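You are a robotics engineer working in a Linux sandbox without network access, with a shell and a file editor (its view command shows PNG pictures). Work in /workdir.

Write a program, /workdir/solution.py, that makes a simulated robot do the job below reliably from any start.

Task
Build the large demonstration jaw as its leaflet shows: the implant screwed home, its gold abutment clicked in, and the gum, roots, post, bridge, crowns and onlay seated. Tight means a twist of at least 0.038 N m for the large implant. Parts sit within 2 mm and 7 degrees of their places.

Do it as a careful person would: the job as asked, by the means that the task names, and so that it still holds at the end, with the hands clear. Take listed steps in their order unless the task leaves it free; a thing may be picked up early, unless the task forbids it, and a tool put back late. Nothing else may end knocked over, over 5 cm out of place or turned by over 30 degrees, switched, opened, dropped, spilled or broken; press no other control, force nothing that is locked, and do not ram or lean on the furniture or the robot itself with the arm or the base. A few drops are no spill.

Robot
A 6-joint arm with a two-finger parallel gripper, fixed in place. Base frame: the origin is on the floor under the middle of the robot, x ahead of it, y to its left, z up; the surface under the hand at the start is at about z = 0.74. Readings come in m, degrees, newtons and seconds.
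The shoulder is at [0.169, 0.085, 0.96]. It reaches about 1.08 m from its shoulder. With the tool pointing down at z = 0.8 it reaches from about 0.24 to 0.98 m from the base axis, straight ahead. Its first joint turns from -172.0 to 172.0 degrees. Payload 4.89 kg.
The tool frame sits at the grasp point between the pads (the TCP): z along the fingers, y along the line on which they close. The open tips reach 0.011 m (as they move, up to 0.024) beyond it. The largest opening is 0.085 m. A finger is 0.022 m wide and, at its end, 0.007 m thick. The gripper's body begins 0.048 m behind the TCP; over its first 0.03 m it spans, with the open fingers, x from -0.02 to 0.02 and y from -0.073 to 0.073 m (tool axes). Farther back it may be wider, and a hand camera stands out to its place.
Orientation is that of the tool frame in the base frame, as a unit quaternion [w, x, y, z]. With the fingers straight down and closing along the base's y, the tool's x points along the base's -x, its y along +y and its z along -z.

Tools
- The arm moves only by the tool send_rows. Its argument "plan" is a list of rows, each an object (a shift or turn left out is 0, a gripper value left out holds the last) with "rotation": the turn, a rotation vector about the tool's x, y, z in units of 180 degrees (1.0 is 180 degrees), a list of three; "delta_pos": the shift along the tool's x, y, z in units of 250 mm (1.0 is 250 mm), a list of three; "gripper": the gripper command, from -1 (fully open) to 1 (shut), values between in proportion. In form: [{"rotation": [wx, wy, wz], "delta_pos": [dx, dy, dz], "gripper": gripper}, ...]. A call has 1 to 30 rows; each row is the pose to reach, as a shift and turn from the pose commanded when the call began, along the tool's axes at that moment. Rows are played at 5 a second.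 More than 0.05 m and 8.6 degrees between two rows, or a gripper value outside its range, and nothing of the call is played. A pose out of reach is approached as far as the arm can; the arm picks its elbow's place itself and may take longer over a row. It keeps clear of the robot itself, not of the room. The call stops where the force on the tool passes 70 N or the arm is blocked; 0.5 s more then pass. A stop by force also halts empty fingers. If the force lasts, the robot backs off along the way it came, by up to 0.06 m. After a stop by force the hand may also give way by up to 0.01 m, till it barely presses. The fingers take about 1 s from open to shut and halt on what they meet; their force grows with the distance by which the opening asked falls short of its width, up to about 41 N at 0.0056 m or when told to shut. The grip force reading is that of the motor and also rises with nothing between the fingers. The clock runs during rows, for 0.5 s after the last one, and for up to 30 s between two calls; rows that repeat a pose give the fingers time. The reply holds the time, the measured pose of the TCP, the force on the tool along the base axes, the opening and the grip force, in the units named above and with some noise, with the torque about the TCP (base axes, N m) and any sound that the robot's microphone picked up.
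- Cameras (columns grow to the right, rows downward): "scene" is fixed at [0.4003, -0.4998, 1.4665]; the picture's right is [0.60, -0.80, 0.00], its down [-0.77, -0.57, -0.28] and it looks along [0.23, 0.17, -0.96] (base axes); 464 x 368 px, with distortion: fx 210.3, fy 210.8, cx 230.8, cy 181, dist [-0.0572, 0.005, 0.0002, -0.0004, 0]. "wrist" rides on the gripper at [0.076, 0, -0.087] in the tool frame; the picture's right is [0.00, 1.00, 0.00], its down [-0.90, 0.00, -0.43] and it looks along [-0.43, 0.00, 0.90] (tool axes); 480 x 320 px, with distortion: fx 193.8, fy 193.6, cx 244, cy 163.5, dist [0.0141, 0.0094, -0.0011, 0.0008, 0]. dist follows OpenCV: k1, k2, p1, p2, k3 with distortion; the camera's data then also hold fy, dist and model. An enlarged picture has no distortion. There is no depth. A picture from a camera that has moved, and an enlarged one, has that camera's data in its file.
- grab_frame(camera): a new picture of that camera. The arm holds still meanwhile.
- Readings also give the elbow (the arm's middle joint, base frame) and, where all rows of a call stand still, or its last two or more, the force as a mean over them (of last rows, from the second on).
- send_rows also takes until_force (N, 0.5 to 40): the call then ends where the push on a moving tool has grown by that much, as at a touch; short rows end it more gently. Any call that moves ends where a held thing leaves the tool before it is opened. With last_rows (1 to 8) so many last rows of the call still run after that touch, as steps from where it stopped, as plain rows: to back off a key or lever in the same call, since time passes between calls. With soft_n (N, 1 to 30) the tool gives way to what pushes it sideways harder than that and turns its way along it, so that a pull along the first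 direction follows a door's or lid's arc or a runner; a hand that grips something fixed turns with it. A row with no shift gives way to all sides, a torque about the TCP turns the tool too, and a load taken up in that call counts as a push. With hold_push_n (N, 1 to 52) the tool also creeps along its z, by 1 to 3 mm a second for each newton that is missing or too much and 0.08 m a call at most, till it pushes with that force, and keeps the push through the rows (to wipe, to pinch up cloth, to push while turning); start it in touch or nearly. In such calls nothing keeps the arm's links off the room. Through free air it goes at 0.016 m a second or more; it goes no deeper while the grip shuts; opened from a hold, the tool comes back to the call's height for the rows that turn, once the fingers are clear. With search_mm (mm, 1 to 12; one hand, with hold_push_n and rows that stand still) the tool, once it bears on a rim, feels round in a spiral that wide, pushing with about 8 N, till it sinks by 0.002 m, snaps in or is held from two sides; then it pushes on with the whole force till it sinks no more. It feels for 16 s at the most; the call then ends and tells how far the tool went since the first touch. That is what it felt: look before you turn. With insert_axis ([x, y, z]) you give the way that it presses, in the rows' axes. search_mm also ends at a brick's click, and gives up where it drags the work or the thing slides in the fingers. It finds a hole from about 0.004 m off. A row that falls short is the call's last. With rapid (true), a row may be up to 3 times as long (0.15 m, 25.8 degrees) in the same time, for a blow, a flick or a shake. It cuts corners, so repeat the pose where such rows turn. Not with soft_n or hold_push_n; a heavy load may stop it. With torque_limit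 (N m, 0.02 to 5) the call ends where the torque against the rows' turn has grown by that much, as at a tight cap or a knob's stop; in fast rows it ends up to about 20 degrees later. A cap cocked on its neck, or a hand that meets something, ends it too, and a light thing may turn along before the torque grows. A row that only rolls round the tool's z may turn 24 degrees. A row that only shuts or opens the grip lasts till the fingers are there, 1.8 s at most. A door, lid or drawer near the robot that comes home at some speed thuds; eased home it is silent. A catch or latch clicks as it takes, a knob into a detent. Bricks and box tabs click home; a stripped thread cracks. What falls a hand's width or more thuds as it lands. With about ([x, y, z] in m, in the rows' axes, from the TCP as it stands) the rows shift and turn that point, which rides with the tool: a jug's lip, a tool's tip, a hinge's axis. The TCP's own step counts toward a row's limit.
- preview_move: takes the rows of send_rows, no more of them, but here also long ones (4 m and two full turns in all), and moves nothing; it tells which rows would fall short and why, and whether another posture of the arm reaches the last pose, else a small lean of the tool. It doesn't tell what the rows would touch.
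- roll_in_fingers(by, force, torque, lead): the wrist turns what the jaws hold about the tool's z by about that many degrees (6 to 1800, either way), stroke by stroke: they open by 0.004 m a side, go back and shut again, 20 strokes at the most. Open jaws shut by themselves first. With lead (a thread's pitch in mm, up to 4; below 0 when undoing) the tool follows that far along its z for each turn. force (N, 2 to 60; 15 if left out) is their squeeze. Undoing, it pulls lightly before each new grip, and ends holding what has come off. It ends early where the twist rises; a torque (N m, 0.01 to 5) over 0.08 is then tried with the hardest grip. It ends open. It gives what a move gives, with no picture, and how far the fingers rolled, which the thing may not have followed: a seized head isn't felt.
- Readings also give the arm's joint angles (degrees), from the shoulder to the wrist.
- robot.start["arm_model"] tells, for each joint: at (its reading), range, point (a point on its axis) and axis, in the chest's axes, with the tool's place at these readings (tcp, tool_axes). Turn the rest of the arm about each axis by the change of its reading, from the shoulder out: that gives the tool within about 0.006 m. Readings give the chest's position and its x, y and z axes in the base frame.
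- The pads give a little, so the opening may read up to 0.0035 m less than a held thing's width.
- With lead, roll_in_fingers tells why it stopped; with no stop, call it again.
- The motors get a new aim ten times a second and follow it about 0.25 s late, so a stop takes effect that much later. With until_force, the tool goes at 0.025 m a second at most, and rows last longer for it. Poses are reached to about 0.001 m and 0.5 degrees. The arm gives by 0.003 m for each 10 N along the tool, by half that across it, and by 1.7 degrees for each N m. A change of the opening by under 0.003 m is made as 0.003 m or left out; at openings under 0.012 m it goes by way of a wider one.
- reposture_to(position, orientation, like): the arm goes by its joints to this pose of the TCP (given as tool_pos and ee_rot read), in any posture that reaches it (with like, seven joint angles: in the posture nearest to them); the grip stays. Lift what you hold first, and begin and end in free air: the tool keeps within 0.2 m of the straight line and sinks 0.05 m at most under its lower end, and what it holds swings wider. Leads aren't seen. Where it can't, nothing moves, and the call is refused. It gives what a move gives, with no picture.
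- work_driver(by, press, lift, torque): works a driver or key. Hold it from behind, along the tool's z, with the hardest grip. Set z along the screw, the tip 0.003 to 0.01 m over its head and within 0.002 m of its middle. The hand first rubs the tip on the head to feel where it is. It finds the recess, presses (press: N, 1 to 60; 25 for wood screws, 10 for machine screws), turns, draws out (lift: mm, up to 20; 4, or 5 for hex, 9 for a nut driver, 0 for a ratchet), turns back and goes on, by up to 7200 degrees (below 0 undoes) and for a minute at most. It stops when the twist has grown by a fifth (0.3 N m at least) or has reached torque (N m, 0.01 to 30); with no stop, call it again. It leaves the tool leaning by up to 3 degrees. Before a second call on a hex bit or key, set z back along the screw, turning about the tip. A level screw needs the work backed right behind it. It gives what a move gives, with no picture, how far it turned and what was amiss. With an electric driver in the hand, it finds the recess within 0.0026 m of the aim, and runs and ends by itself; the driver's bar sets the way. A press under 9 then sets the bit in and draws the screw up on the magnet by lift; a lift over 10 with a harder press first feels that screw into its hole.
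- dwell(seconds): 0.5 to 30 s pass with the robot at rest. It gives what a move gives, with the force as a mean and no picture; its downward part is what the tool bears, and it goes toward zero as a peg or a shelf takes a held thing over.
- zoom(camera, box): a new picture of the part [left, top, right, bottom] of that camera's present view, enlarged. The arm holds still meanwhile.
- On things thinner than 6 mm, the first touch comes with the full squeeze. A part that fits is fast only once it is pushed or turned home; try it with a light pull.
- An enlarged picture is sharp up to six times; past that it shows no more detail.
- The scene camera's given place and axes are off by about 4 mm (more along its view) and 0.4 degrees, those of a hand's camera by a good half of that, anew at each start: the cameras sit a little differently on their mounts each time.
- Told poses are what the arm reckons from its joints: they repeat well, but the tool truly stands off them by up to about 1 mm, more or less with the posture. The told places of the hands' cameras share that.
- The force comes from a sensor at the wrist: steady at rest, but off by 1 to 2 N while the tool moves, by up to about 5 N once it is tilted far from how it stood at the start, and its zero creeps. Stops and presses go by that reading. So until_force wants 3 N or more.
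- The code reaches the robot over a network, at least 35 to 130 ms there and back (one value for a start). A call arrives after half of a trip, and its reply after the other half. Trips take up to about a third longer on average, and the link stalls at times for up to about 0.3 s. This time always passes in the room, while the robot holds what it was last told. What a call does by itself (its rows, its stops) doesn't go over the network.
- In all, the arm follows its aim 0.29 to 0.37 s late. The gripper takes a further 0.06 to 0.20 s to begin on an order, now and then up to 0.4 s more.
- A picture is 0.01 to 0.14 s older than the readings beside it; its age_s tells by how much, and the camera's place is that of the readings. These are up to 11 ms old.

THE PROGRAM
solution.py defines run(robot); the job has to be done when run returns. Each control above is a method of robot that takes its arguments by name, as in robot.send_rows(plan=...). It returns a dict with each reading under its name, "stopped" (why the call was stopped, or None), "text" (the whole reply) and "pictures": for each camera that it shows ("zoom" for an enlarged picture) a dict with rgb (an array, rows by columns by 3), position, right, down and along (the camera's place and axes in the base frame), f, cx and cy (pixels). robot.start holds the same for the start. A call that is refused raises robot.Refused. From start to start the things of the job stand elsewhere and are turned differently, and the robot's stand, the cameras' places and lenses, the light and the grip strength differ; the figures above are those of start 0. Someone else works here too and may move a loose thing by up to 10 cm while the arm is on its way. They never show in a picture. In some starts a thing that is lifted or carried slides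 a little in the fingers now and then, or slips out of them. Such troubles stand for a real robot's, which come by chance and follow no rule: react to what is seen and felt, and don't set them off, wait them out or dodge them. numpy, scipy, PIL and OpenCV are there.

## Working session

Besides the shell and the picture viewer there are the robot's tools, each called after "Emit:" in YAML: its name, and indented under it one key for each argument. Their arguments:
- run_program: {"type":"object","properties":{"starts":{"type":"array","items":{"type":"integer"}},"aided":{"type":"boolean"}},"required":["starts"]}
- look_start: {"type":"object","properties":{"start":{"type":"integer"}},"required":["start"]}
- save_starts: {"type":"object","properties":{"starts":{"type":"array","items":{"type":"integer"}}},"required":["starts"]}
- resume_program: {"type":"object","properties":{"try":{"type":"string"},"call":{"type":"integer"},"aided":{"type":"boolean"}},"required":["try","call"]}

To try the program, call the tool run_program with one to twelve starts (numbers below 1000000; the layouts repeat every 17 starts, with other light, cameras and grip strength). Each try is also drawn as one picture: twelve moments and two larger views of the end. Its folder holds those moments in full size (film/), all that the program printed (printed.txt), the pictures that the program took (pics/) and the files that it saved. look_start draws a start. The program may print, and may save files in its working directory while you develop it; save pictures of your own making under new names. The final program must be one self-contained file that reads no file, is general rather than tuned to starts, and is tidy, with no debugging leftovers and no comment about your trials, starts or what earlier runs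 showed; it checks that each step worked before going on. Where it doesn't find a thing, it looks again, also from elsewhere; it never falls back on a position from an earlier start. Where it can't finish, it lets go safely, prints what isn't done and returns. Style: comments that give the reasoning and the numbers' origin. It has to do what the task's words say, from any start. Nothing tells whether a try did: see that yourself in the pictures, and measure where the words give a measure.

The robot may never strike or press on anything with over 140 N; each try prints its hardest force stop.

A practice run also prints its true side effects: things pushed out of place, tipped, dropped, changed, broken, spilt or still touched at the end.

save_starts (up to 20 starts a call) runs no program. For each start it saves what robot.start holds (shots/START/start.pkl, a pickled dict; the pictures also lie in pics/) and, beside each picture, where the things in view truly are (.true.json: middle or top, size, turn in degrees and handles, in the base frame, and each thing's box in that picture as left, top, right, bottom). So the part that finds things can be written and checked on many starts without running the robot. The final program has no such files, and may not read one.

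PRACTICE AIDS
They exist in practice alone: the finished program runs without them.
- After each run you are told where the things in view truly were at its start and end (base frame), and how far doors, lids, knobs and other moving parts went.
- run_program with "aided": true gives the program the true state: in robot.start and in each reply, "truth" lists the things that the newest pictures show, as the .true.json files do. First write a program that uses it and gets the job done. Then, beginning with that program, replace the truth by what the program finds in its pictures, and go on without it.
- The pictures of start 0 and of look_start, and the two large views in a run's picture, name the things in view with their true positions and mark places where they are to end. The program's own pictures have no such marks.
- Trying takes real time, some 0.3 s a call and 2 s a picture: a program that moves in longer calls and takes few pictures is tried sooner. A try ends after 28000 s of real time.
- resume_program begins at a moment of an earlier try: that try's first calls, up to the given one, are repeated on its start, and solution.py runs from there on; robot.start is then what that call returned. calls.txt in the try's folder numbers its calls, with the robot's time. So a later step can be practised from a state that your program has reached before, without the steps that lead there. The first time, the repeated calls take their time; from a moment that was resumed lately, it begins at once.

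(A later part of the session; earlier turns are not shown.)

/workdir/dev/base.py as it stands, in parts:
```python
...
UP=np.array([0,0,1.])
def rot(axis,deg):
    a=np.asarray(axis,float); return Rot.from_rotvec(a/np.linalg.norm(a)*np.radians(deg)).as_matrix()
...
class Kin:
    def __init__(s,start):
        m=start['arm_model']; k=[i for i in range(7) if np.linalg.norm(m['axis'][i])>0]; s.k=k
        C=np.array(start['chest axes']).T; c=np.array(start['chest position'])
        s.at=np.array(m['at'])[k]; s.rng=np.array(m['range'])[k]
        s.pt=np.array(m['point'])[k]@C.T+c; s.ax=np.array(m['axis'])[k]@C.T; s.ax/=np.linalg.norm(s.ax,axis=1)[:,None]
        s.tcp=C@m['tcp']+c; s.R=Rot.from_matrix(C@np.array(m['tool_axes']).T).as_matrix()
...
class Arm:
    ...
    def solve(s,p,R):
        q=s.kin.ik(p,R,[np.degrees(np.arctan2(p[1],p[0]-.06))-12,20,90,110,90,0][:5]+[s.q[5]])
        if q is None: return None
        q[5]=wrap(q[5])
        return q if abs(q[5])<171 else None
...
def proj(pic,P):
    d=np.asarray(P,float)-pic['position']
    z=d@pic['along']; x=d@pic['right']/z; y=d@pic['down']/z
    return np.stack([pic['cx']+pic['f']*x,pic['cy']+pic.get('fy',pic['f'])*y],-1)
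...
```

View /workdir/m1.png

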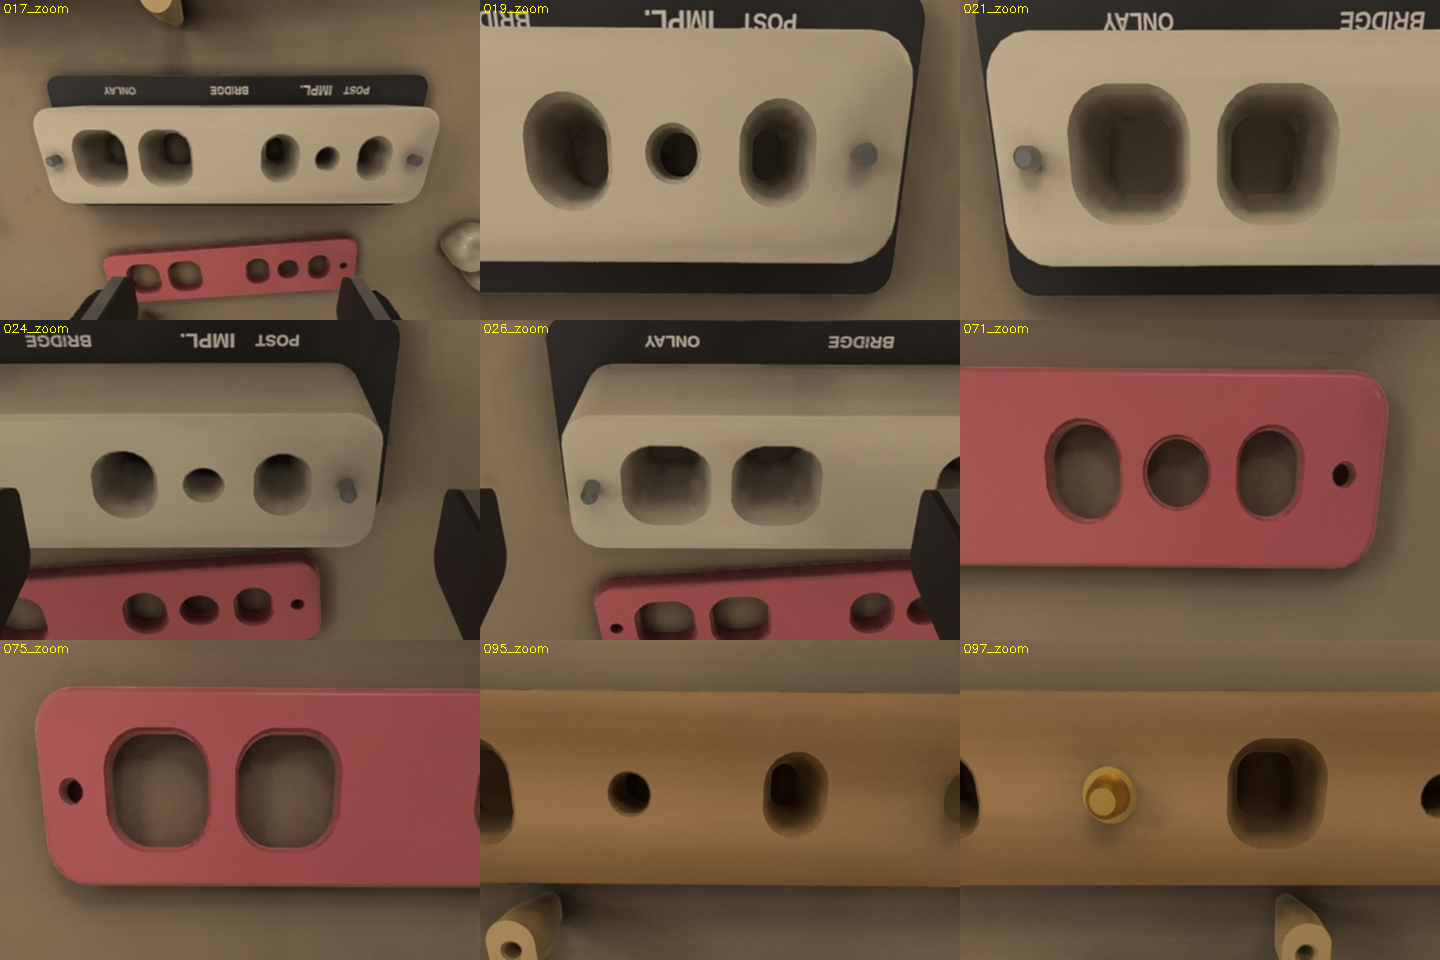

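```bash
cd /workdir; python3 - <<'E'
import pickle,cv2,numpy as np
s,log=pickle.load(open('runs/008_start5/log.pkl','rb'))
for i,l in enumerate(log):
    if l[0] in('drilled molar','large implant'): print(i,l[0],l[1],l[2],l[4],l[6]['centre'],l[6]['tilt'],l[6]['yaw'])
ims=[l[3]['rgb'][:,:,::-1] for l in log if l[0]=='drilled molar']
ims=[cv2.resize(i,(300,200)) for i in ims]
while len(ims)%4: ims.append(ims[0]*0)
cv2.imwrite('m1.png',np.vstack([np.hstack(ims[r:r+4]) for r in range(0,len(ims),4)]))
E
```

```text
68 large implant -179.0 0 [0.3096, -0.3029, 0.8527] [0.385, -0.302, 0.747] 84 -179.0
69 large implant -179.0 0.1 [0.4089, -0.3022, 0.8528] [0.385, -0.302, 0.747] 84 -179.0
70 large implant -134.0 0.22 [0.4856, -0.1989, 0.8538] [0.385, -0.302, 0.747] 84 -179.0
71 large implant -89.0 0.1 [0.3847, -0.2778, 0.8524] [0.385, -0.302, 0.747] 84 -179.0
72 large implant -44.0 0.22 [0.2811, -0.2019, 0.8526] [0.385, -0.302, 0.747] 84 -179.0
73 large implant 1.0 0.1 [0.3615, -0.3027, 0.8532] [0.385, -0.302, 0.747] 84 -179.0
74 large implant 46.0 0.22 [0.2847, -0.4054, 0.8532] [0.385, -0.302, 0.747] 84 -179.0
75 large implant 91.0 0.1 [0.385, -0.3254, 0.8528] [0.385, -0.302, 0.747] 84 -179.0
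76 large implant 136.0 0.22 [0.4891, -0.4022, 0.8532] [0.385, -0.302, 0.747] 84 -179.0
77 drilled molar 33.0 0.1 [0.7459, -0.4248, 0.8531] [0.766, -0.412, 0.752] 82 33.0
78 drilled molar 78.0 0.22 [0.7353, -0.5528, 0.8529] [0.766, -0.412, 0.752] 82 33.0
79 drilled molar 303.0 0.1 [0.7538, -0.3915, 0.8533] [0.766, -0.412, 0.752] 82 33.0
80 drilled molar 348.0 0.22 [0.6247, -0.3832, 0.8536] [0.766, -0.412, 0.752] 82 33.0
```

View /workdir/m1.png

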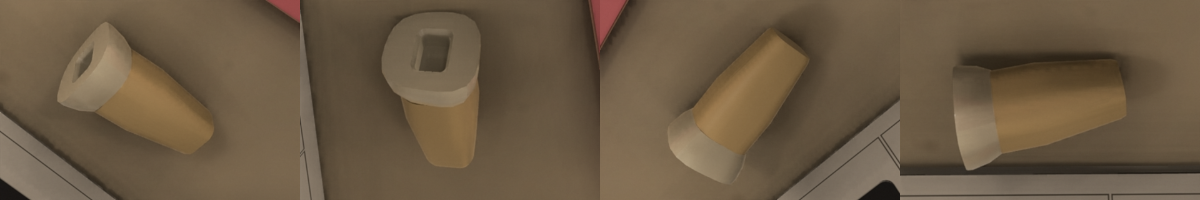

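```bash
cd /workdir; ls runs/008_start5/film; python3 - <<'E'
import cv2,numpy as np,glob
fs=sorted(glob.glob('runs/008_start5/film/*.png'))
ims=[cv2.imread(f) for f in fs]; print(ims[0].shape)
h,w=ims[0].shape[:2]
ims=[cv2.resize(i[int(h*.3):,int(w*.45):],(330,330)) for i in ims[:4]]
cv2.imwrite('m1.png',np.hstack(ims))
import pickle
s,log=pickle.load(open('runs/008_start5/log.pkl','rb'))
for i,l in enumerate(log[:36]): print(i,l[0][:5],l[1],l[2],l[4],l[5])
E
```

```text
00_0s.png
01_22s.png
02_42s.png
03_71s.png
04_89s.png
05_118s.png
06_141s.png
07_182s.png
08_218s.png
09_276s.png
10_329s.png
11_401s.png
(400, 640, 3)
0 demon -95.0 0.03 [0.585, -0.4558, 0.8537] [0.001, 0.738, 0.675, 0.003]
1 demon -95.0 0.0 [0.5859, -0.4319, 0.8524] [-0.001, 0.738, 0.675, -0.001]
2 demon -95.0 0.0 [0.5761, -0.5402, 0.8532] [0.0, 0.735, 0.678, -0.003]
3 demon -95.0 0.1 [0.5961, -0.3308, 0.8538] [0.001, 0.738, 0.675, 0.002]
4 demon -95.0 0.1 [0.5847, -0.4418, 0.8531] [-0.001, 0.738, 0.675, -0.001]
5 demon -5.0 0.03 [0.6346, -0.4128, 0.8528] [0.0, 0.045, 0.999, -0.003]
6 demon -5.0 0.0 [0.6682, -0.362, 0.8535] [-0.001, 0.04, 0.999, 0.002]
7 demon -5.0 0.0 [0.6581, -0.4718, 0.8525] [0.004, 0.045, 0.999, 0.003]
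8 demon -5.0 0.1 [0.5691, -0.3525, 0.8532] [-0.003, 0.045, 0.999, -0.001]
9 demon -5.0 0.1 [0.5589, -0.4635, 0.8532] [0.001, 0.041, 0.999, 0.001]
10 demon 85.0 0.03 [0.5931, -0.3637, 0.8519] [-0.001, -0.674, 0.739, -0.001]
11 demon 85.0 0.0 [0.5992, -0.2796, 0.8534] [-0.001, -0.677, 0.736, 0.0]
12 demon 85.0 0.0 [0.5898, -0.3892, 0.8527] [0.0, -0.676, 0.737, 0.0]
13 demon 85.0 0.1 [0.5906, -0.3792, 0.8528] [-0.001, -0.674, 0.739, -0.001]
14 demon 85.0 0.1 [0.5812, -0.4886, 0.8528] [0.0, -0.677, 0.736, 0.001]
15 demon 175.0 0.03 [0.5417, -0.4048, 0.8527] [0.0, 0.999, -0.044, 0.0]
16 demon 175.0 0.0 [0.5178, -0.349, 0.8537] [0.0, 0.999, -0.044, 0.001]
17 demon 175.0 0.0 [0.5068, -0.4589, 0.8528] [-0.001, 0.999, -0.044, 0.0]
18 demon 175.0 0.1 [0.6174, -0.3562, 0.8523] [0.001, 0.999, -0.045, -0.002]
19 demon 175.0 0.1 [0.607, -0.4673, 0.8532] [0.001, 0.999, -0.045, -0.002]
20 demon -5.0 0.06 [0.6341, -0.3636, 0.9036] [0.173, 0.042, 0.984, -0.008]
21 demon -5.0 0.06 [0.5643, -0.3584, 0.8499] [-0.216, 0.041, 0.975, 0.009]
22 demon 175.0 0.06 [0.5512, -0.3563, 0.9038] [-0.01, 0.984, -0.041, -0.174]
23 demon 175.0 0.06 [0.6201, -0.3626, 0.8491] [0.01, 0.976, -0.043, 0.214]
24 demon -95.0 0.06 [0.5882, -0.4013, 0.9045] [0.118, 0.728, 0.664, -0.127]
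25 demon -95.0 0.06 [0.5953, -0.3331, 0.8488] [-0.147, 0.718, 0.661, 0.16]
26 gum s 0.0 0 [0.7606, -0.3746, 0.8529] [0.001, -0.002, 1.0, -0.001]
27 gum s 0.0 0.08 [0.6808, -0.3746, 0.8532] [0.001, 0.003, 1.0, -0.001]
28 gum s 0.0 0 [0.7612, -0.4748, 0.8521] [-0.003, 0.0, 1.0, 0.001]
29 gum s 0.0 0.08 [0.6814, -0.475, 0.8532] [-0.001, -0.001, 1.0, 0.001]
30 gum s 180.0 0 [0.6089, -0.3756, 0.8527] [-0.002, 1.0, 0.0, 0.002]
31 gum s 180.0 0.08 [0.6887, -0.3745, 0.853] [-0.001, 1.0, 0.001, -0.004]
32 gum s 180.0 0 [0.6088, -0.475, 0.8526] [0.003, 1.0, 0.0, 0.002]
33 gum s 180.0 0.08 [0.6895, -0.4744, 0.8533] [-0.002, 1.0, 0.001, 0.001]
34 root  0.0 0.02 [0.5263, -0.2847, 0.8532] [0.002, 0.002, 1.0, 0.003]
35 root  0.0 0.02 [0.5256, -0.3784, 0.8532] [-0.002, -0.003, 1.0, -0.003]
```

View /workdir/m1.png

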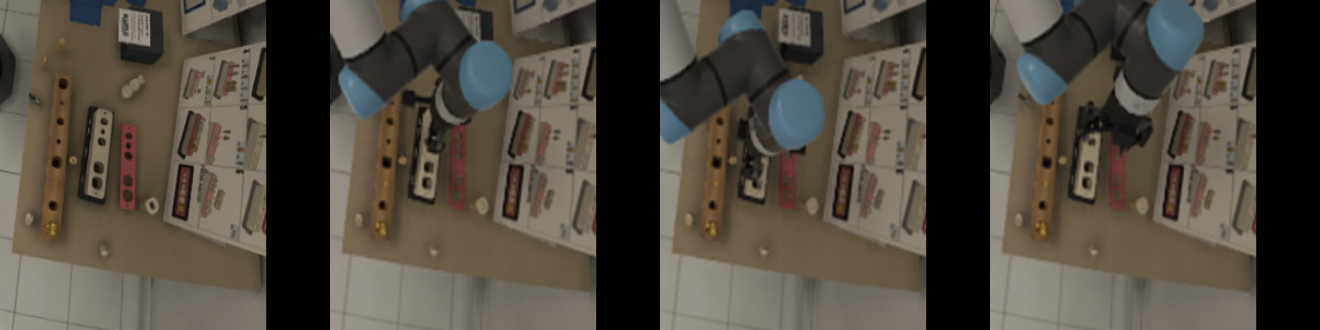

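```bash
cd /workdir; python3 - <<'E'
import cv2,numpy as np,glob
fs=sorted(glob.glob('runs/008_start5/film/*.png'))
ims=[cv2.imread(f) for f in fs]
h,w=ims[0].shape[:2]
ims=[cv2.resize(i[int(h*.5):int(h*.9),int(w*.55):int(w*.8)],(240,240)) for i in ims[4:10]]
cv2.imwrite('m1.png',np.hstack(ims))
E
grep -n "" runs/008_start5/calls.txt | sed -n '60,80p' | tr '\n' ' '
```

```text
60:60 79.0 s send_rows 61:61 79.1 s zoom 62:62 80.9 s send_rows 63:63 81.0 s zoom 64:64 82.6 s send_rows 65:65 82.7 s zoom 66:66 87.5 s send_rows 67:67 89.1 s send_rows 68:68 89.2 s zoom 69:69 90.8 s send_rows 70:70 90.9 s zoom 71:71 92.7 s send_rows 72:72 92.8 s zoom 73:73 94.4 s send_rows 74:74 94.5 s zoom 75:75 99.3 s send_rows 76:76 100.9 s send_rows 77:77 101.0 s zoom 78:78 102.5 s send_rows 79:79 102.7 s zoom 80:80 104.3 s send_rows 
```

View /workdir/m1.png

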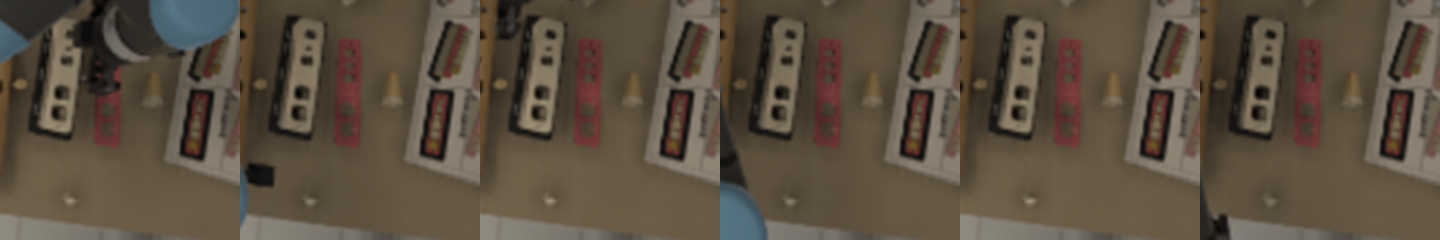

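```bash
cd /workdir
python3 - <<'E'
import pickle,cv2,numpy as np,sys
sys.path.insert(0,'dev'); from base import *
s,log=pickle.load(open('runs/008_start13/log.pkl','rb'))
def ortho(pics,c,yaw,z,L,W,res=4):
    xs=np.arange(-L*res,L*res)/res/1000; ys=-np.arange(-W*res,W*res)/res/1000
    X,Y=np.meshgrid(xs,ys); P=np.stack([X,Y,0*X],-1)@rot(UP,yaw).T+[c[0],c[1],z]
    out=np.zeros(X.shape+(3,),np.uint8); best=np.full(X.shape,9.)
    for p in pics:
        uv=proj(p,P).astype(np.float32); im=cv2.remap(p['rgb'][:,:,::-1],uv[...,0],uv[...,1],1)
        d=np.linalg.norm((P-p['position'])[...,:2],axis=-1); ok=(uv[...,0]>0)&(uv[...,0]<479)&(uv[...,1]>0)&(uv[...,1]<319)&(d<best)
        out[ok]=im[ok]; best[ok]=d[ok]
    out=np.clip(out*1.3,0,255).astype(np.uint8)
    for x in range(-200,201,10):
        u=int((x+L)*res); cv2.line(out,(u,0),(u,14),(0,255,255)); cv2.line(out,(u,W*res-3),(u,W*res+3),(0,255,255))
        if x%20==0: cv2.putText(out,str(x),(u-10,26),0,.35,(0,255,255))
    return out
B=[l for l in log if l[0].startswith('demon')]; G=[l for l in log if l[0].startswith('gum')]; K=[l for l in log if l[0].startswith('root')]
a=ortho([l[3] for l in B[:20] if l[2]==0][2:4],B[0][6]['centre'],B[0][6]['yaw'],.79,195,35)
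b=ortho([l[3] for l in G if l[2]==0][:2],G[0][6]['centre'],G[0][6]['yaw'],.749,195,30)
c=ortho([l[3] for l in K[:4]],[.42,-.475],-90,.776,195,32)
cv2.imwrite('m1.png',np.vstack([a,b,c]))
E
```

```text
(no output)
```

View /workdir/m1.png

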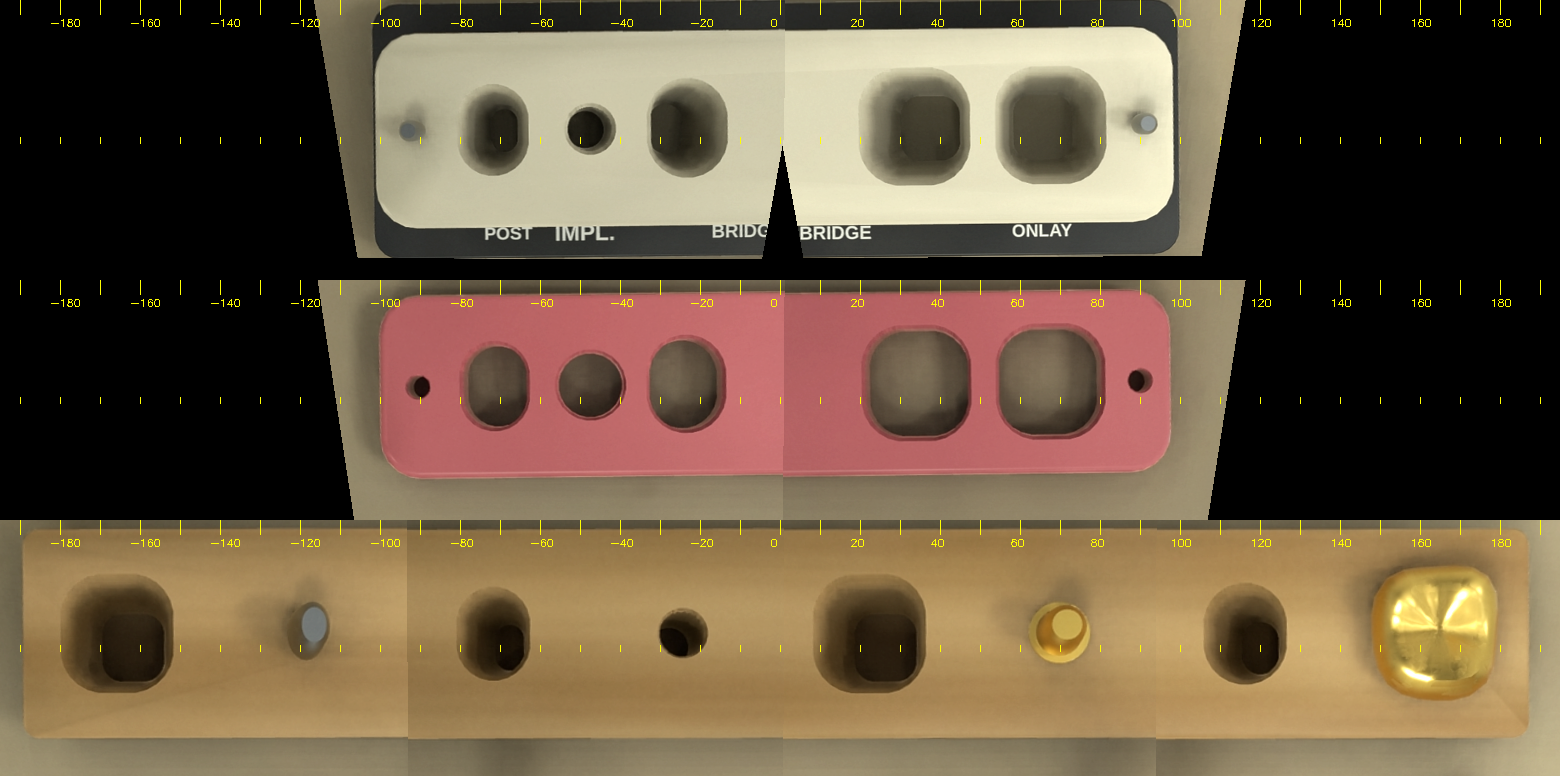

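```bash
cd /workdir; cat > dev/geom.py <<'E'
import numpy as np
import cv2
from scipy.spatial.transform import Rotation

MM = 0.001
EX, EY, UP = np.eye(3)


def rot(axis, degrees):
    axis = np.asarray(axis, float)
    return Rotation.from_rotvec(axis / np.linalg.norm(axis) * np.radians(degrees)).as_matrix()


def frame(p=(0, 0, 0), R=None):
    """A pose as a 4 x 4 matrix."""
    T = np.eye(4)
    T[:3, 3] = p
    if R is not None:
        T[:3, :3] = R
    return T


def place(T, points):
    return np.asarray(points) @ T[:3, :3].T + T[:3, 3]


inv = np.linalg.inv


def angle_of(R):
    return np.degrees(np.linalg.norm(Rotation.from_matrix(R[:3, :3]).as_rotvec()))


def angle_between(a, b):
    return np.degrees(np.arctan2(np.linalg.norm(np.cross(a, b)), a @ b))


def yaw_of(T):
    return np.degrees(np.arctan2(T[1, 0], T[0, 0]))


def wrap(degrees):
    return (degrees + 180) % 360 - 180


def unit(v):
    return v / max(np.linalg.norm(v), 1e-12)


def ring(z, a, b, r=None, x=0.0):
    """A level ring of 28 points (mm): half sizes a and b, corner radius r; an ellipse without r."""
    if r is None:
        t = (np.arange(28) + 0.5) * np.pi / 14
        return np.c_[x + a * np.cos(t), b * np.sin(t), np.full(28, z)]
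    quarter = np.repeat(np.arange(4), 7)
    t = (quarter + np.tile(np.linspace(0, 1, 7), 4)) * np.pi / 2
    sx, sy = np.array([1, -1, -1, 1])[quarter], np.array([1, 1, -1, -1])[quarter]
    return np.c_[x + sx * (a - r) + r * np.cos(t), sy * (b - r) + r * np.sin(t), np.full(28, z)]


def tooth_ring(z, a, b, power, x=0.0, y=0.0, taper=0.0, slope=0.0, saddle=0.0, cusps=0.0):
    """A ring of a crown (mm): a superellipse that narrows along y and whose height waves."""
    t = np.arange(28) * np.pi / 14
    c, s = np.cos(t), np.sin(t)
    r = (np.abs(c) ** power + np.abs(s) ** power) ** (-1 / power)
    return np.c_[x + a * r * c * (1 + taper * r * s), y + b * r * s,
                 z + slope * s + saddle * np.cos(2 * t) + cusps * np.cos(4 * t)]


class Shape:
    """A mesh of lofted solids, with the rims of holes drawn on their upper faces."""

    def __init__(self, solids, rims=(), smooth=()):
        points, faces, creases, n = [], [], set(), 28
        k, k1 = np.arange(n), (np.arange(n) + 1) % n
        for number, rings in enumerate(solids):
            rings = np.array(rings)
            base = sum(len(p) for p in points)
            ends = base + rings.size // 3
            points += [rings.reshape(-1, 3), rings[[0, -1]].mean(1)]
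            for level in range(len(rings) - 1):
                lo, hi = base + level * n, base + level * n + n
                faces += [np.c_[lo + k, lo + k1, hi + k1], np.c_[lo + k, hi + k1, hi + k]]
            faces += [np.c_[base + k1, base + k, np.full(n, ends)],
                      np.c_[ends - n + k, ends - n + k1, np.full(n, ends + 1)]]
            if number not in smooth:
                creases |= {tuple(sorted((base + level * n + i, base + level * n + j)))
                            for level in range(len(rings)) for i, j in zip(k, k1)}
        self.faces = np.vstack(faces)
        self.solid_points = sum(len(p) for p in points)
        self.points = np.vstack(points + list(rims)) * MM
        corner = self.points[self.faces]
        normals = np.cross(corner[:, 1] - corner[:, 0], corner[:, 2] - corner[:, 0])
        self.areas = np.linalg.norm(normals, axis=1) / 2
        self.normals = np.vstack([normals / (2 * self.areas[:, None] + 1e-18), UP])
        sides = {}
        for f, face in enumerate(self.faces):
            for i in range(3):
                sides.setdefault(tuple(sorted((face[i], face[i - 1]))), []).append(f)
        # An edge is a crease where its two faces meet at over 35 degrees.
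        rows = [(*e, *f, e in creases and self.normals[f[0]] @ self.normals[f[1]] < 0.82) for e, f in sides.items()]
        for number in range(len(rims)):
            base = self.solid_points + number * n
            rows += [(base + i, base + j, -1, -1, True) for i, j in zip(k, k1)]
        rows = np.array(rows, int)
        self.edges, self.sides, self.sharp = rows[:, :2], rows[:, 2:4], rows[:, 4] > 0
        self.low, self.high = self.points.min(0), self.points.max(0)
        self.middle = (self.low + self.high) / 2
E
cat > dev/see.py <<'E'


class View:
    """An enlarged picture (no distortion) with its camera and its colour edges."""

    def __init__(self, picture, mount=np.eye(4), blockers=()):
        axes = np.c_[picture["right"], picture["down"], picture["along"]]
        self.told = frame(picture["position"], Rotation.from_matrix(axes).as_matrix())
        self.set_mount(mount)
        self.f, self.centre = picture["f"], np.array([picture["cx"], picture["cy"]])
        self.rgb = picture["rgb"]
        self.size = np.array(self.rgb.shape[1::-1])
        self.blockers = list(blockers)
        self._tensor = None

    def set_mount(self, mount):
        self.pose = self.told @ mount
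        self.R, self.eye = self.pose[:3, :3], self.pose[:3, 3]

    def project(self, points):
        q = (np.asarray(points) - self.eye) @ self.R
        depth = np.maximum(q[..., 2], 0.005)
        return self.centre + self.f * q[..., :2] / depth[..., None], depth

    def rays(self, pixels):
        q = (np.asarray(pixels, float) - self.centre) / self.f
        return np.concatenate([q, np.ones(q.shape[:-1] + (1,))], -1) @ self.R.T

    def on_level(self, pixels, z):
        rays = self.rays(pixels)
        return self.eye + rays * ((z - self.eye[2]) / np.minimum(rays[..., 2:], -1e-3))

    def inside(self, pixels, margin=0):
        return np.all((pixels >= margin) & (pixels <= self.size - 1 - margin), -1)

    @property
    def tensor(self):
        """Per pixel: the squared colour gradient in units of the picture's grain, as its
        doubled-angle vector and its size. Soft shadows are filtered out."""
        if self._tensor is None:
            r, g, b = cv2.split(self.rgb.astype(np.float32))
            light = cv2.GaussianBlur((r + g + b) / 3, (0, 0), 8) + 40
            total = 0
            for channel in ((r + g + b) / 3, r - g, (r + g) / 2 - b):
                channel = (cv2.GaussianBlur(channel, (0, 0), 1.0) - 0.7 * cv2.GaussianBlur(channel, (0, 0), 4)) / light
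                gx, gy = cv2.Sobel(channel, -1, 1, 0) / 8, cv2.Sobel(channel, -1, 0, 1) / 8
                grain = max(np.percentile(gx * gx + gy * gy, 40) * 2, 0.0012 ** 2)
                total = total + np.dstack([gx * gx - gy * gy, 2 * gx * gy, gx * gx + gy * gy]) / np.float32(grain)
            self._tensor = total
        return self._tensor


def sample(image, pixels):
    pixels = np.asarray(pixels, np.float32)
    flat = pixels.reshape(-1, 2)
    rows = -(-len(flat) // 1024)
    grid = np.zeros((max(rows, 1) * 1024, 2), np.float32)
    grid[:len(flat)] = flat
    out = cv2.remap(image, grid.reshape(-1, 1024, 2), None, cv2.INTER_LINEAR)
    return out.reshape((-1,) + image.shape[2:])[:len(flat)].reshape(pixels.shape[:-1] + image.shape[2:])


def hidden(view, pixels, depth, bodies, slack=0.0012):
    """Which of these points lie behind one of the bodies, (shape, pose) each."""
    out = np.zeros(len(pixels), bool)
    if not len(pixels):
        return out
    low, high = pixels.min(0), pixels.max(0)
    for shape, pose in bodies:
        uv, z = view.project(place(pose, shape.points))
        if np.any(uv.max(0) < low) or np.any(uv.min(0) > high):
            continue
        tri = uv[shape.faces]
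        e1, e2 = tri[:, 1] - tri[:, 0], tri[:, 2] - tri[:, 0]
        det = e1[:, 0] * e2[:, 1] - e1[:, 1] * e2[:, 0]
        keep = (det < -1e-6) & np.all(tri.max(1) > low, 1) & np.all(tri.min(1) < high, 1)
        if not keep.any():
            continue
        e1, e2, det, first, w = e1[keep], e2[keep], det[keep], tri[keep, 0], 1 / z[shape.faces[keep]]
        ka, kb = np.array([e2[:, 1], -e2[:, 0]]) / det, np.array([-e1[:, 1], e1[:, 0]]) / det
        a, b = pixels @ ka - (first.T * ka).sum(0), pixels @ kb - (first.T * kb).sum(0)
        i, j = np.nonzero((a > 1e-3) & (b > 1e-3) & (a + b < 0.999))
        near = 1 / (w[j, 0] + a[i, j] * (w[j, 1] - w[j, 0]) + b[i, j] * (w[j, 2] - w[j, 0]))
        out[i[near < depth[i] - slack]] = True
    return out


def outline(shape, pose, view, others=(), count=150):
    """Points on the shape's visible silhouettes and creases: where they are on the shape,
    their pixels and their unit normals in the picture."""
    eye = place(inv(pose), view.eye)
    to_eye = eye - shape.points[shape.edges[:, 0]]
    facing = np.einsum("esk,ek->es", shape.normals[shape.sides], to_eye) > 0
    chosen = shape.edges[(facing[:, 0] != facing[:, 1]) | (shape.sharp & facing.any(1))]
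    uv = view.project(place(pose, shape.points))[0]
    step = uv[chosen[:, 1]] - uv[chosen[:, 0]]
    length = np.linalg.norm(step, axis=1)
    ends = np.cumsum(length)
    along = (np.arange(count) + 0.5) / count * ends[-1]
    which = np.searchsorted(ends, along)
    share = (1 - (ends[which] - along) / length[which])[:, None]
    local = shape.points[chosen[which, 0]] * (1 - share) + shape.points[chosen[which, 1]] * share
    pixels, depth = view.project(place(pose, local))
    normals = step[which, ::-1] * [1, -1] / length[which, None]
    keep = view.inside(pixels, 3)
    keep[keep] = ~hidden(view, pixels[keep], depth[keep], [(shape, pose), *others, *view.blockers])
    view.last_edges = chosen[which][keep], share[keep]
    return local[keep], pixels[keep], normals[keep]


def strength(view, pixels, normals):
    """The edge strength across these normals, in grains; the pixels may have further axes."""
    t = sample(view.tensor, pixels)
    c, s = normals[..., 0] ** 2 - normals[..., 1] ** 2, 2 * normals[..., 0] * normals[..., 1]
    return np.sqrt(np.maximum(t[..., 0] * c + t[..., 1] * s, 0))


def match_edges(view, pixels, normals, reach):
    """Along each normal, the offset (px) of the likeliest edge within reach, and its weight (0 to 1)."""
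    steps = np.arange(-np.ceil(reach) - 1, np.ceil(reach) + 2)
    s = strength(view, pixels[:, None] + steps[:, None] * normals[:, None], normals[:, None])
    left, mid, right = s[:, :-2], s[:, 1:-1], s[:, 2:]
    weight = np.where((mid >= left) & (mid > right), mid ** 2 / (mid ** 2 + 4 ** 2), 0)
    best = np.argmax(weight * (1 + 0.15 * np.log1p(mid)) * np.exp(-0.7 * (steps[1:-1] / reach) ** 2), 1)
    i = np.arange(len(s))
    left, mid, right = left[i, best], mid[i, best], right[i, best]
    fine = np.clip((right - left) / (2 * np.maximum(2 * mid - left - right, 1e-6)), -0.5, 0.5)
    return steps[best + 1] + fine, weight[i, best]


def edge_terms(shape, pose, view, others, reach, count=150):
    """For each visible outline point: its place, the pixels by which it moves across the edge per
    metre of shift, the offset of the edge found there, its weight, and the pixels per metre.
    reach is in metres."""
    local, pixels, normals = outline(shape, pose, view, others, count)
    points = place(pose, local)
    depth = (points - view.eye) @ view.R[:, 2]
    scale = view.f / np.median(depth) if len(depth) else 1.0
    offset, weight = match_edges(view, pixels, normals, max(reach * scale, 1.5))
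    slope = np.c_[normals, -((pixels - view.centre) * normals).sum(1) / view.f] * (view.f / depth)[:, None]
    return points, slope @ view.R.T, offset, weight, scale
E
cat > dev/shapes0.py <<'E'
# parametrised shapes for the offline fit: name -> (builder, dict of params)
def b_block(p):
    solids=[[ring(0,p['Pa'],p['Pb'],p['Pr']),ring(p['Ph'],p['Pa'],p['Pb'],p['Pr'])],
            [ring(p['Ph'],p['a'],p['b'],p['r']),ring(p['h'],p['a'],p['b'],p['r'])]]
    for x in (p['pin1'],p['pin2']):
        solids.append([ring(p['h'],p['pr'],p['pr'],None,x),ring(p['pz'],p['pr'],p['pr'],None,x),ring(p['pt'],p['pr2'],p['pr2'],None,x)])
    rims=[ring(p['h'],p['a1'],p['b1'],p['r1'],p['x1']),ring(p['h'],p['a2'],p['a2'],None,p['x2']),ring(p['h'],p['a3'],p['b3'],p['r3'],p['x3']),
          ring(p['h'],p['a5'],p['b5'],p['r5'],p['x5']),ring(p['h'],p['a5'],p['b5'],p['r5'],p['x6'])]
    return Shape(solids,rims)
P_block=dict(Pa=112,Pb=40,Pr=8,Ph=10,a=99,b=24,r=10,h=50,pin1=-91,pin2=91,pr=2.4,pz=57,pt=59,pr2=1.7,
  x1=-71,a1=8.7,b1=11.3,r1=8.2,x2=-47,a2=6.2,x3=-22.5,a3=10,b3=12.4,r3=9,x5=34.5,a5=13.8,b5=14.8,r5=10,x6=68.5)
def b_gum(p):
    solids=[[ring(0,p['a'],p['b'],p['r']),ring(p['h0'],p['a'],p['b'],p['r']),ring(p['h'],p['a']-p['c'],p['b']-p['c'],p['r']-p['c'])]]
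    rims=[ring(p['h'],p['a1'],p['b1'],p['r1'],p['x1']),ring(p['h'],p['a2'],p['a2'],None,p['x2']),ring(p['h'],p['a3'],p['b3'],p['r3'],p['x3']),
          ring(p['h'],p['a5'],p['b5'],p['r5'],p['x5']),ring(p['h'],p['a5'],p['b5'],p['r5'],p['x6']),ring(p['h'],p['pr'],p['pr'],None,p['pin1']),ring(p['h'],p['pr'],p['pr'],None,p['pin2'])]
    return Shape(solids,rims,smooth=[0])
P_gum=dict(a=99,b=23,r=10,h0=7.5,h=9,c=1,pin1=-91,pin2=91,pr=3,x1=-71,a1=8.7,b1=11.3,r1=8.2,x2=-47,a2=8.7,x3=-22.5,a3=10,b3=12.4,r3=9,x5=34.5,a5=13.8,b5=14.8,r5=10,x6=68.5)
def b_rack(p):
    solids=[[ring(0,p['a'],p['b'],p['r']),ring(p['h'],p['a'],p['b'],p['r'])]]
    X=[p['x0']+p['pitch']*(i-3.5) for i in range(8)]
    rims=[ring(p['h'],p['a1'],p['b1'],p['r1'],X[2]),ring(p['h'],p['a2'],p['a2'],None,X[3]),ring(p['h'],p['a3'],p['b3'],p['r3'],X[6]),
          ring(p['h'],p['a5'],p['b5'],p['r5'],X[0]),ring(p['h'],p['a5'],p['b5'],p['r5'],X[4])]
    return Shape(solids,rims)
P_rack=dict(a=188,b=26,r=4,h=36,x0=0,pitch=47,a1=9,b1=11.5,r1=8.4,a2=6.2,a3=10.2,b3=12.6,r3=9,a5=14,b5=15,r5=10)
E
cat > dev/ba.py <<'E'
import pickle,sys,json,os
for f in ('geom','see','shapes0'): exec(open(f'dev/{f}.py').read())
def box(lo,hi): return [ring(lo[2],(hi[0]-lo[0])/2,(hi[1]-lo[1])/2,0.1)+[(hi[0]+lo[0])/2,(hi[1]+lo[1])/2,0],ring(hi[2],(hi[0]-lo[0])/2,(hi[1]-lo[1])/2,0.1)+[(hi[0]+lo[0])/2,(hi[1]+lo[1])/2,0]]
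HAND=Shape([box((-12,41,-30),(12,56,13)),box((-12,-56,-30),(12,-41,13)),box((-20,41,-60),(20,75,-20)),box((-20,-75,-60),(20,-41,-20)),box((-30,-75,-90),(30,75,-50))])
def quat_R(q): return Rotation.from_quat([q[1],q[2],q[3],q[0]]).as_matrix()
DATA={}
def load(k):
    if k not in DATA: DATA[k]=pickle.load(open(f'runs/008_start{k}/log.pkl','rb'))
    return DATA[k]
def getviews(k,name,mount=np.eye(4)):
    L=[l for l in load(k)[1] if l[0]==name]
    return [View(l[3],mount,[(HAND,frame(l[4],quat_R(l[5])))]) for l in L],(L[0][6] if L else None)
def twist(d,c=np.zeros(3)):
    R=Rotation.from_rotvec(d[3:]).as_matrix(); return frame(c-R@c+d[:3],R)
def bundle(build,P,inst,reaches,free=(0,1,5),fit_mount=False,fixed=(),sig={},others=None,count=300,P0=None,verbose=True):
    """inst: list of dict(pose,views,mount)"""
    keys=[k for k in P if k not in fixed]; P=dict(P); P0=P0 or dict(P); n=len(keys)
    for reach in reaches:
        S=build(P); D=[]
        for k in keys:
            h=.002 if 'taper' in k else .02
            D.append((build_pts(build,{**P,k:P[k]+h})-S.points)/h)
        D=np.array(D).reshape(n,len(S.points),3)
        N=n+12*len(inst); H=np.zeros((N,N)); g=np.zeros(N); res=[]
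        for ii,I in enumerate(inst):
            c=place(I['pose'],S.middle)
            for v in I['views']:
                v.set_mount(I['mount'])
                X,G,r,w,sc=edge_terms(S,I['pose'],v,I.get('others',()),reach,count)
                if not len(X): continue
                e,sh=v.last_edges
                J=np.zeros((len(X),N))
                dl=D[:,e[:,0]]*(1-sh)+D[:,e[:,1]]*sh
                J[:,:n]=np.einsum('kpi,pi->pk',dl,G@I['pose'][:3,:3])
                o=n+12*ii
                J[:,o:o+3]=G; J[:,o+3:o+6]=np.cross(X-c,G)
                J[:,o+6:o+9]=-G@v.R; J[:,o+9:o+12]=-np.cross(X-v.eye,G)@v.R
                s=max(reach*sc*.35,.7); w=w/(1+(r/s)**2)/s**2*.2
                H+=J.T@(J*w[:,None]); g+=J.T@(w*r); res.append(np.abs(r[w*s*s>.03])/sc)
        for i,k in enumerate(keys):
            sg=sig.get(k,.1 if 'taper' in k else .6 if 'pow' in k else 2.); H[i,i]+=1/sg**2; g[i]+=(P0[k]-P[k])/sg**2
        for ii,I in enumerate(inst):
            o=n+12*ii
            for j in range(6): H[o+j,o+j]+=1e2 if j in I.get('free',free) else 1e18
            for j in range(6): H[o+6+j,o+6+j]+=1e4 if fit_mount else 1e18
        d=np.linalg.solve(H,g)
        for i,k in enumerate(keys): P[k]+=d[i]
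        for ii,I in enumerate(inst):
            o=n+12*ii
            I['pose']=twist(d[o:o+6],place(I['pose'],S.middle))@I['pose']; I['mount']=I['mount']@twist(d[o+6:o+12])
        res=np.concatenate(res)
    if verbose: print('median res mm %.3f'%(np.median(res)*1000),len(res))
    return P
class _Pts:
    def __init__(s,solids,rims=(),smooth=()):
        pts=[]
        for r in solids: r=np.array(r); pts+=[r.reshape(-1,3),r[[0,-1]].mean(1)]
        s.points=np.vstack(pts+list(rims))*MM
def build_pts(build,P):
    global Shape
    S=Shape; Shape=_Pts
    try: return build(P).points
    finally: Shape=S
def draw(S,pose,v,others=(),crop=True,size=(320,213),gain=1.4):
    im=np.clip(v.rgb[:,:,::-1]*gain,0,255).astype(np.uint8)
    _,px,_=outline(S,pose,v,others,260)
    x0,y0,k=0,0,size[0]/im.shape[1]
    if crop and len(px):
        c=(px.min(0)+px.max(0))/2; e=(px.max(0)-px.min(0))+24; k=min(size[0]/e[0],size[1]/e[1]); x0,y0=c-np.array(size)/2/k
    im=cv2.warpAffine(im,np.array([[k,0,-x0*k],[0,k,-y0*k]]),size,flags=cv2.INTER_LINEAR)
    for u in px: cv2.circle(im,tuple(((u-[x0,y0])*k*8).astype(int)),5,(255,0,0),-1,cv2.LINE_AA,3)
    return im
def sheet(ims,cols,out='m1.png'):
    ims=list(ims)
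    while len(ims)%cols: ims.append(ims[0]*0)
    cv2.imwrite(out,np.vstack([np.hstack(ims[r:r+cols]) for r in range(0,len(ims),cols)]))
def tpose(t,z=.74): return frame([t['centre'][0],t['centre'][1],z],rot(UP,t['yaw']))
def show(P): print({k:round(float(v),2) for k,v in P.items()})
E
cat > dev/fit_block.py <<'E'
exec(open('dev/ba.py').read())
inst=[]
for k in (5,13,14):
    V,t=getviews(k,'demonstration jaw block'); inst.append(dict(pose=tpose(t),views=V,mount=np.eye(4),t=t))
P=bundle(b_block,P_block,inst,[.006,.005,.004,.003,.002,.002],fit_mount=True,fixed=list(P_block),free=(0,1,2,5))
P=bundle(b_block,P_block,inst,[.003,.002,.0015,.001,.001,.0007,.0005,.0005],fit_mount=True,fixed=['h'],free=(0,1,2,5),count=500)
show(P)
for I in inst:
    print(np.round(I['pose'][:3,3],4),round(yaw_of(I['pose']),2),I['t']['centre'],I['t']['yaw'],np.round(I['mount'][:3,3]*1000,2),np.round(np.degrees(Rotation.from_matrix(I['mount'][:3,:3]).as_rotvec()),3))
pickle.dump((P,{k:I['mount'] for k,I in zip((5,13,14),inst)}),open('dev/block.pkl','wb'))
S=b_block(P); I=inst[1]
sheet([draw(S,I['pose'],I['views'][i],size=(480,320),crop=False,gain=1.1) for i in (1,4,6,9,21,22)],3)
E
time python3 dev/fit_block.py
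```

```text
median res mm 0.239 10485
median res mm 0.127 16806
{'Pa': 111.73, 'Pb': 39.72, 'Pr': 8.0, 'Ph': 9.9, 'a': 98.78, 'b': 23.87, 'r': 9.67, 'h': 50.0, 'pin1': -89.03, 'pin2': 91.03, 'pr': 2.45, 'pz': 55.48, 'pt': 57.15, 'pr2': 1.74, 'x1': -69.99, 'a1': 8.61, 'b1': 11.23, 'r1': 8.57, 'x2': -45.94, 'a2': 6.07, 'x3': -22.13, 'a3': 9.49, 'b3': 12.23, 'r3': 9.59, 'x5': 35.55, 'a5': 13.49, 'b5': 14.36, 'r5': 10.17, 'x6': 68.84}
[ 0.5886 -0.4107  0.7419] -94.69 [0.588, -0.41, 0.769] -95.0 [1.02 0.09 1.14] [-0.177  0.24  -0.189]
[ 0.537  -0.4657  0.7427] -95.58 [0.536, -0.466, 0.769] -96.0 [-0.95 -2.46 -0.49] [-0.04 -0.14  0.16]
[ 0.5593 -0.3807  0.7425] -92.98 [0.559, -0.38, 0.769] -93.0 [-0.12 -2.44 -1.04] [-0.211 -0.038 -0.111]
real	0m3.422s
user	0m3.915s
sys	0m0.475s
```

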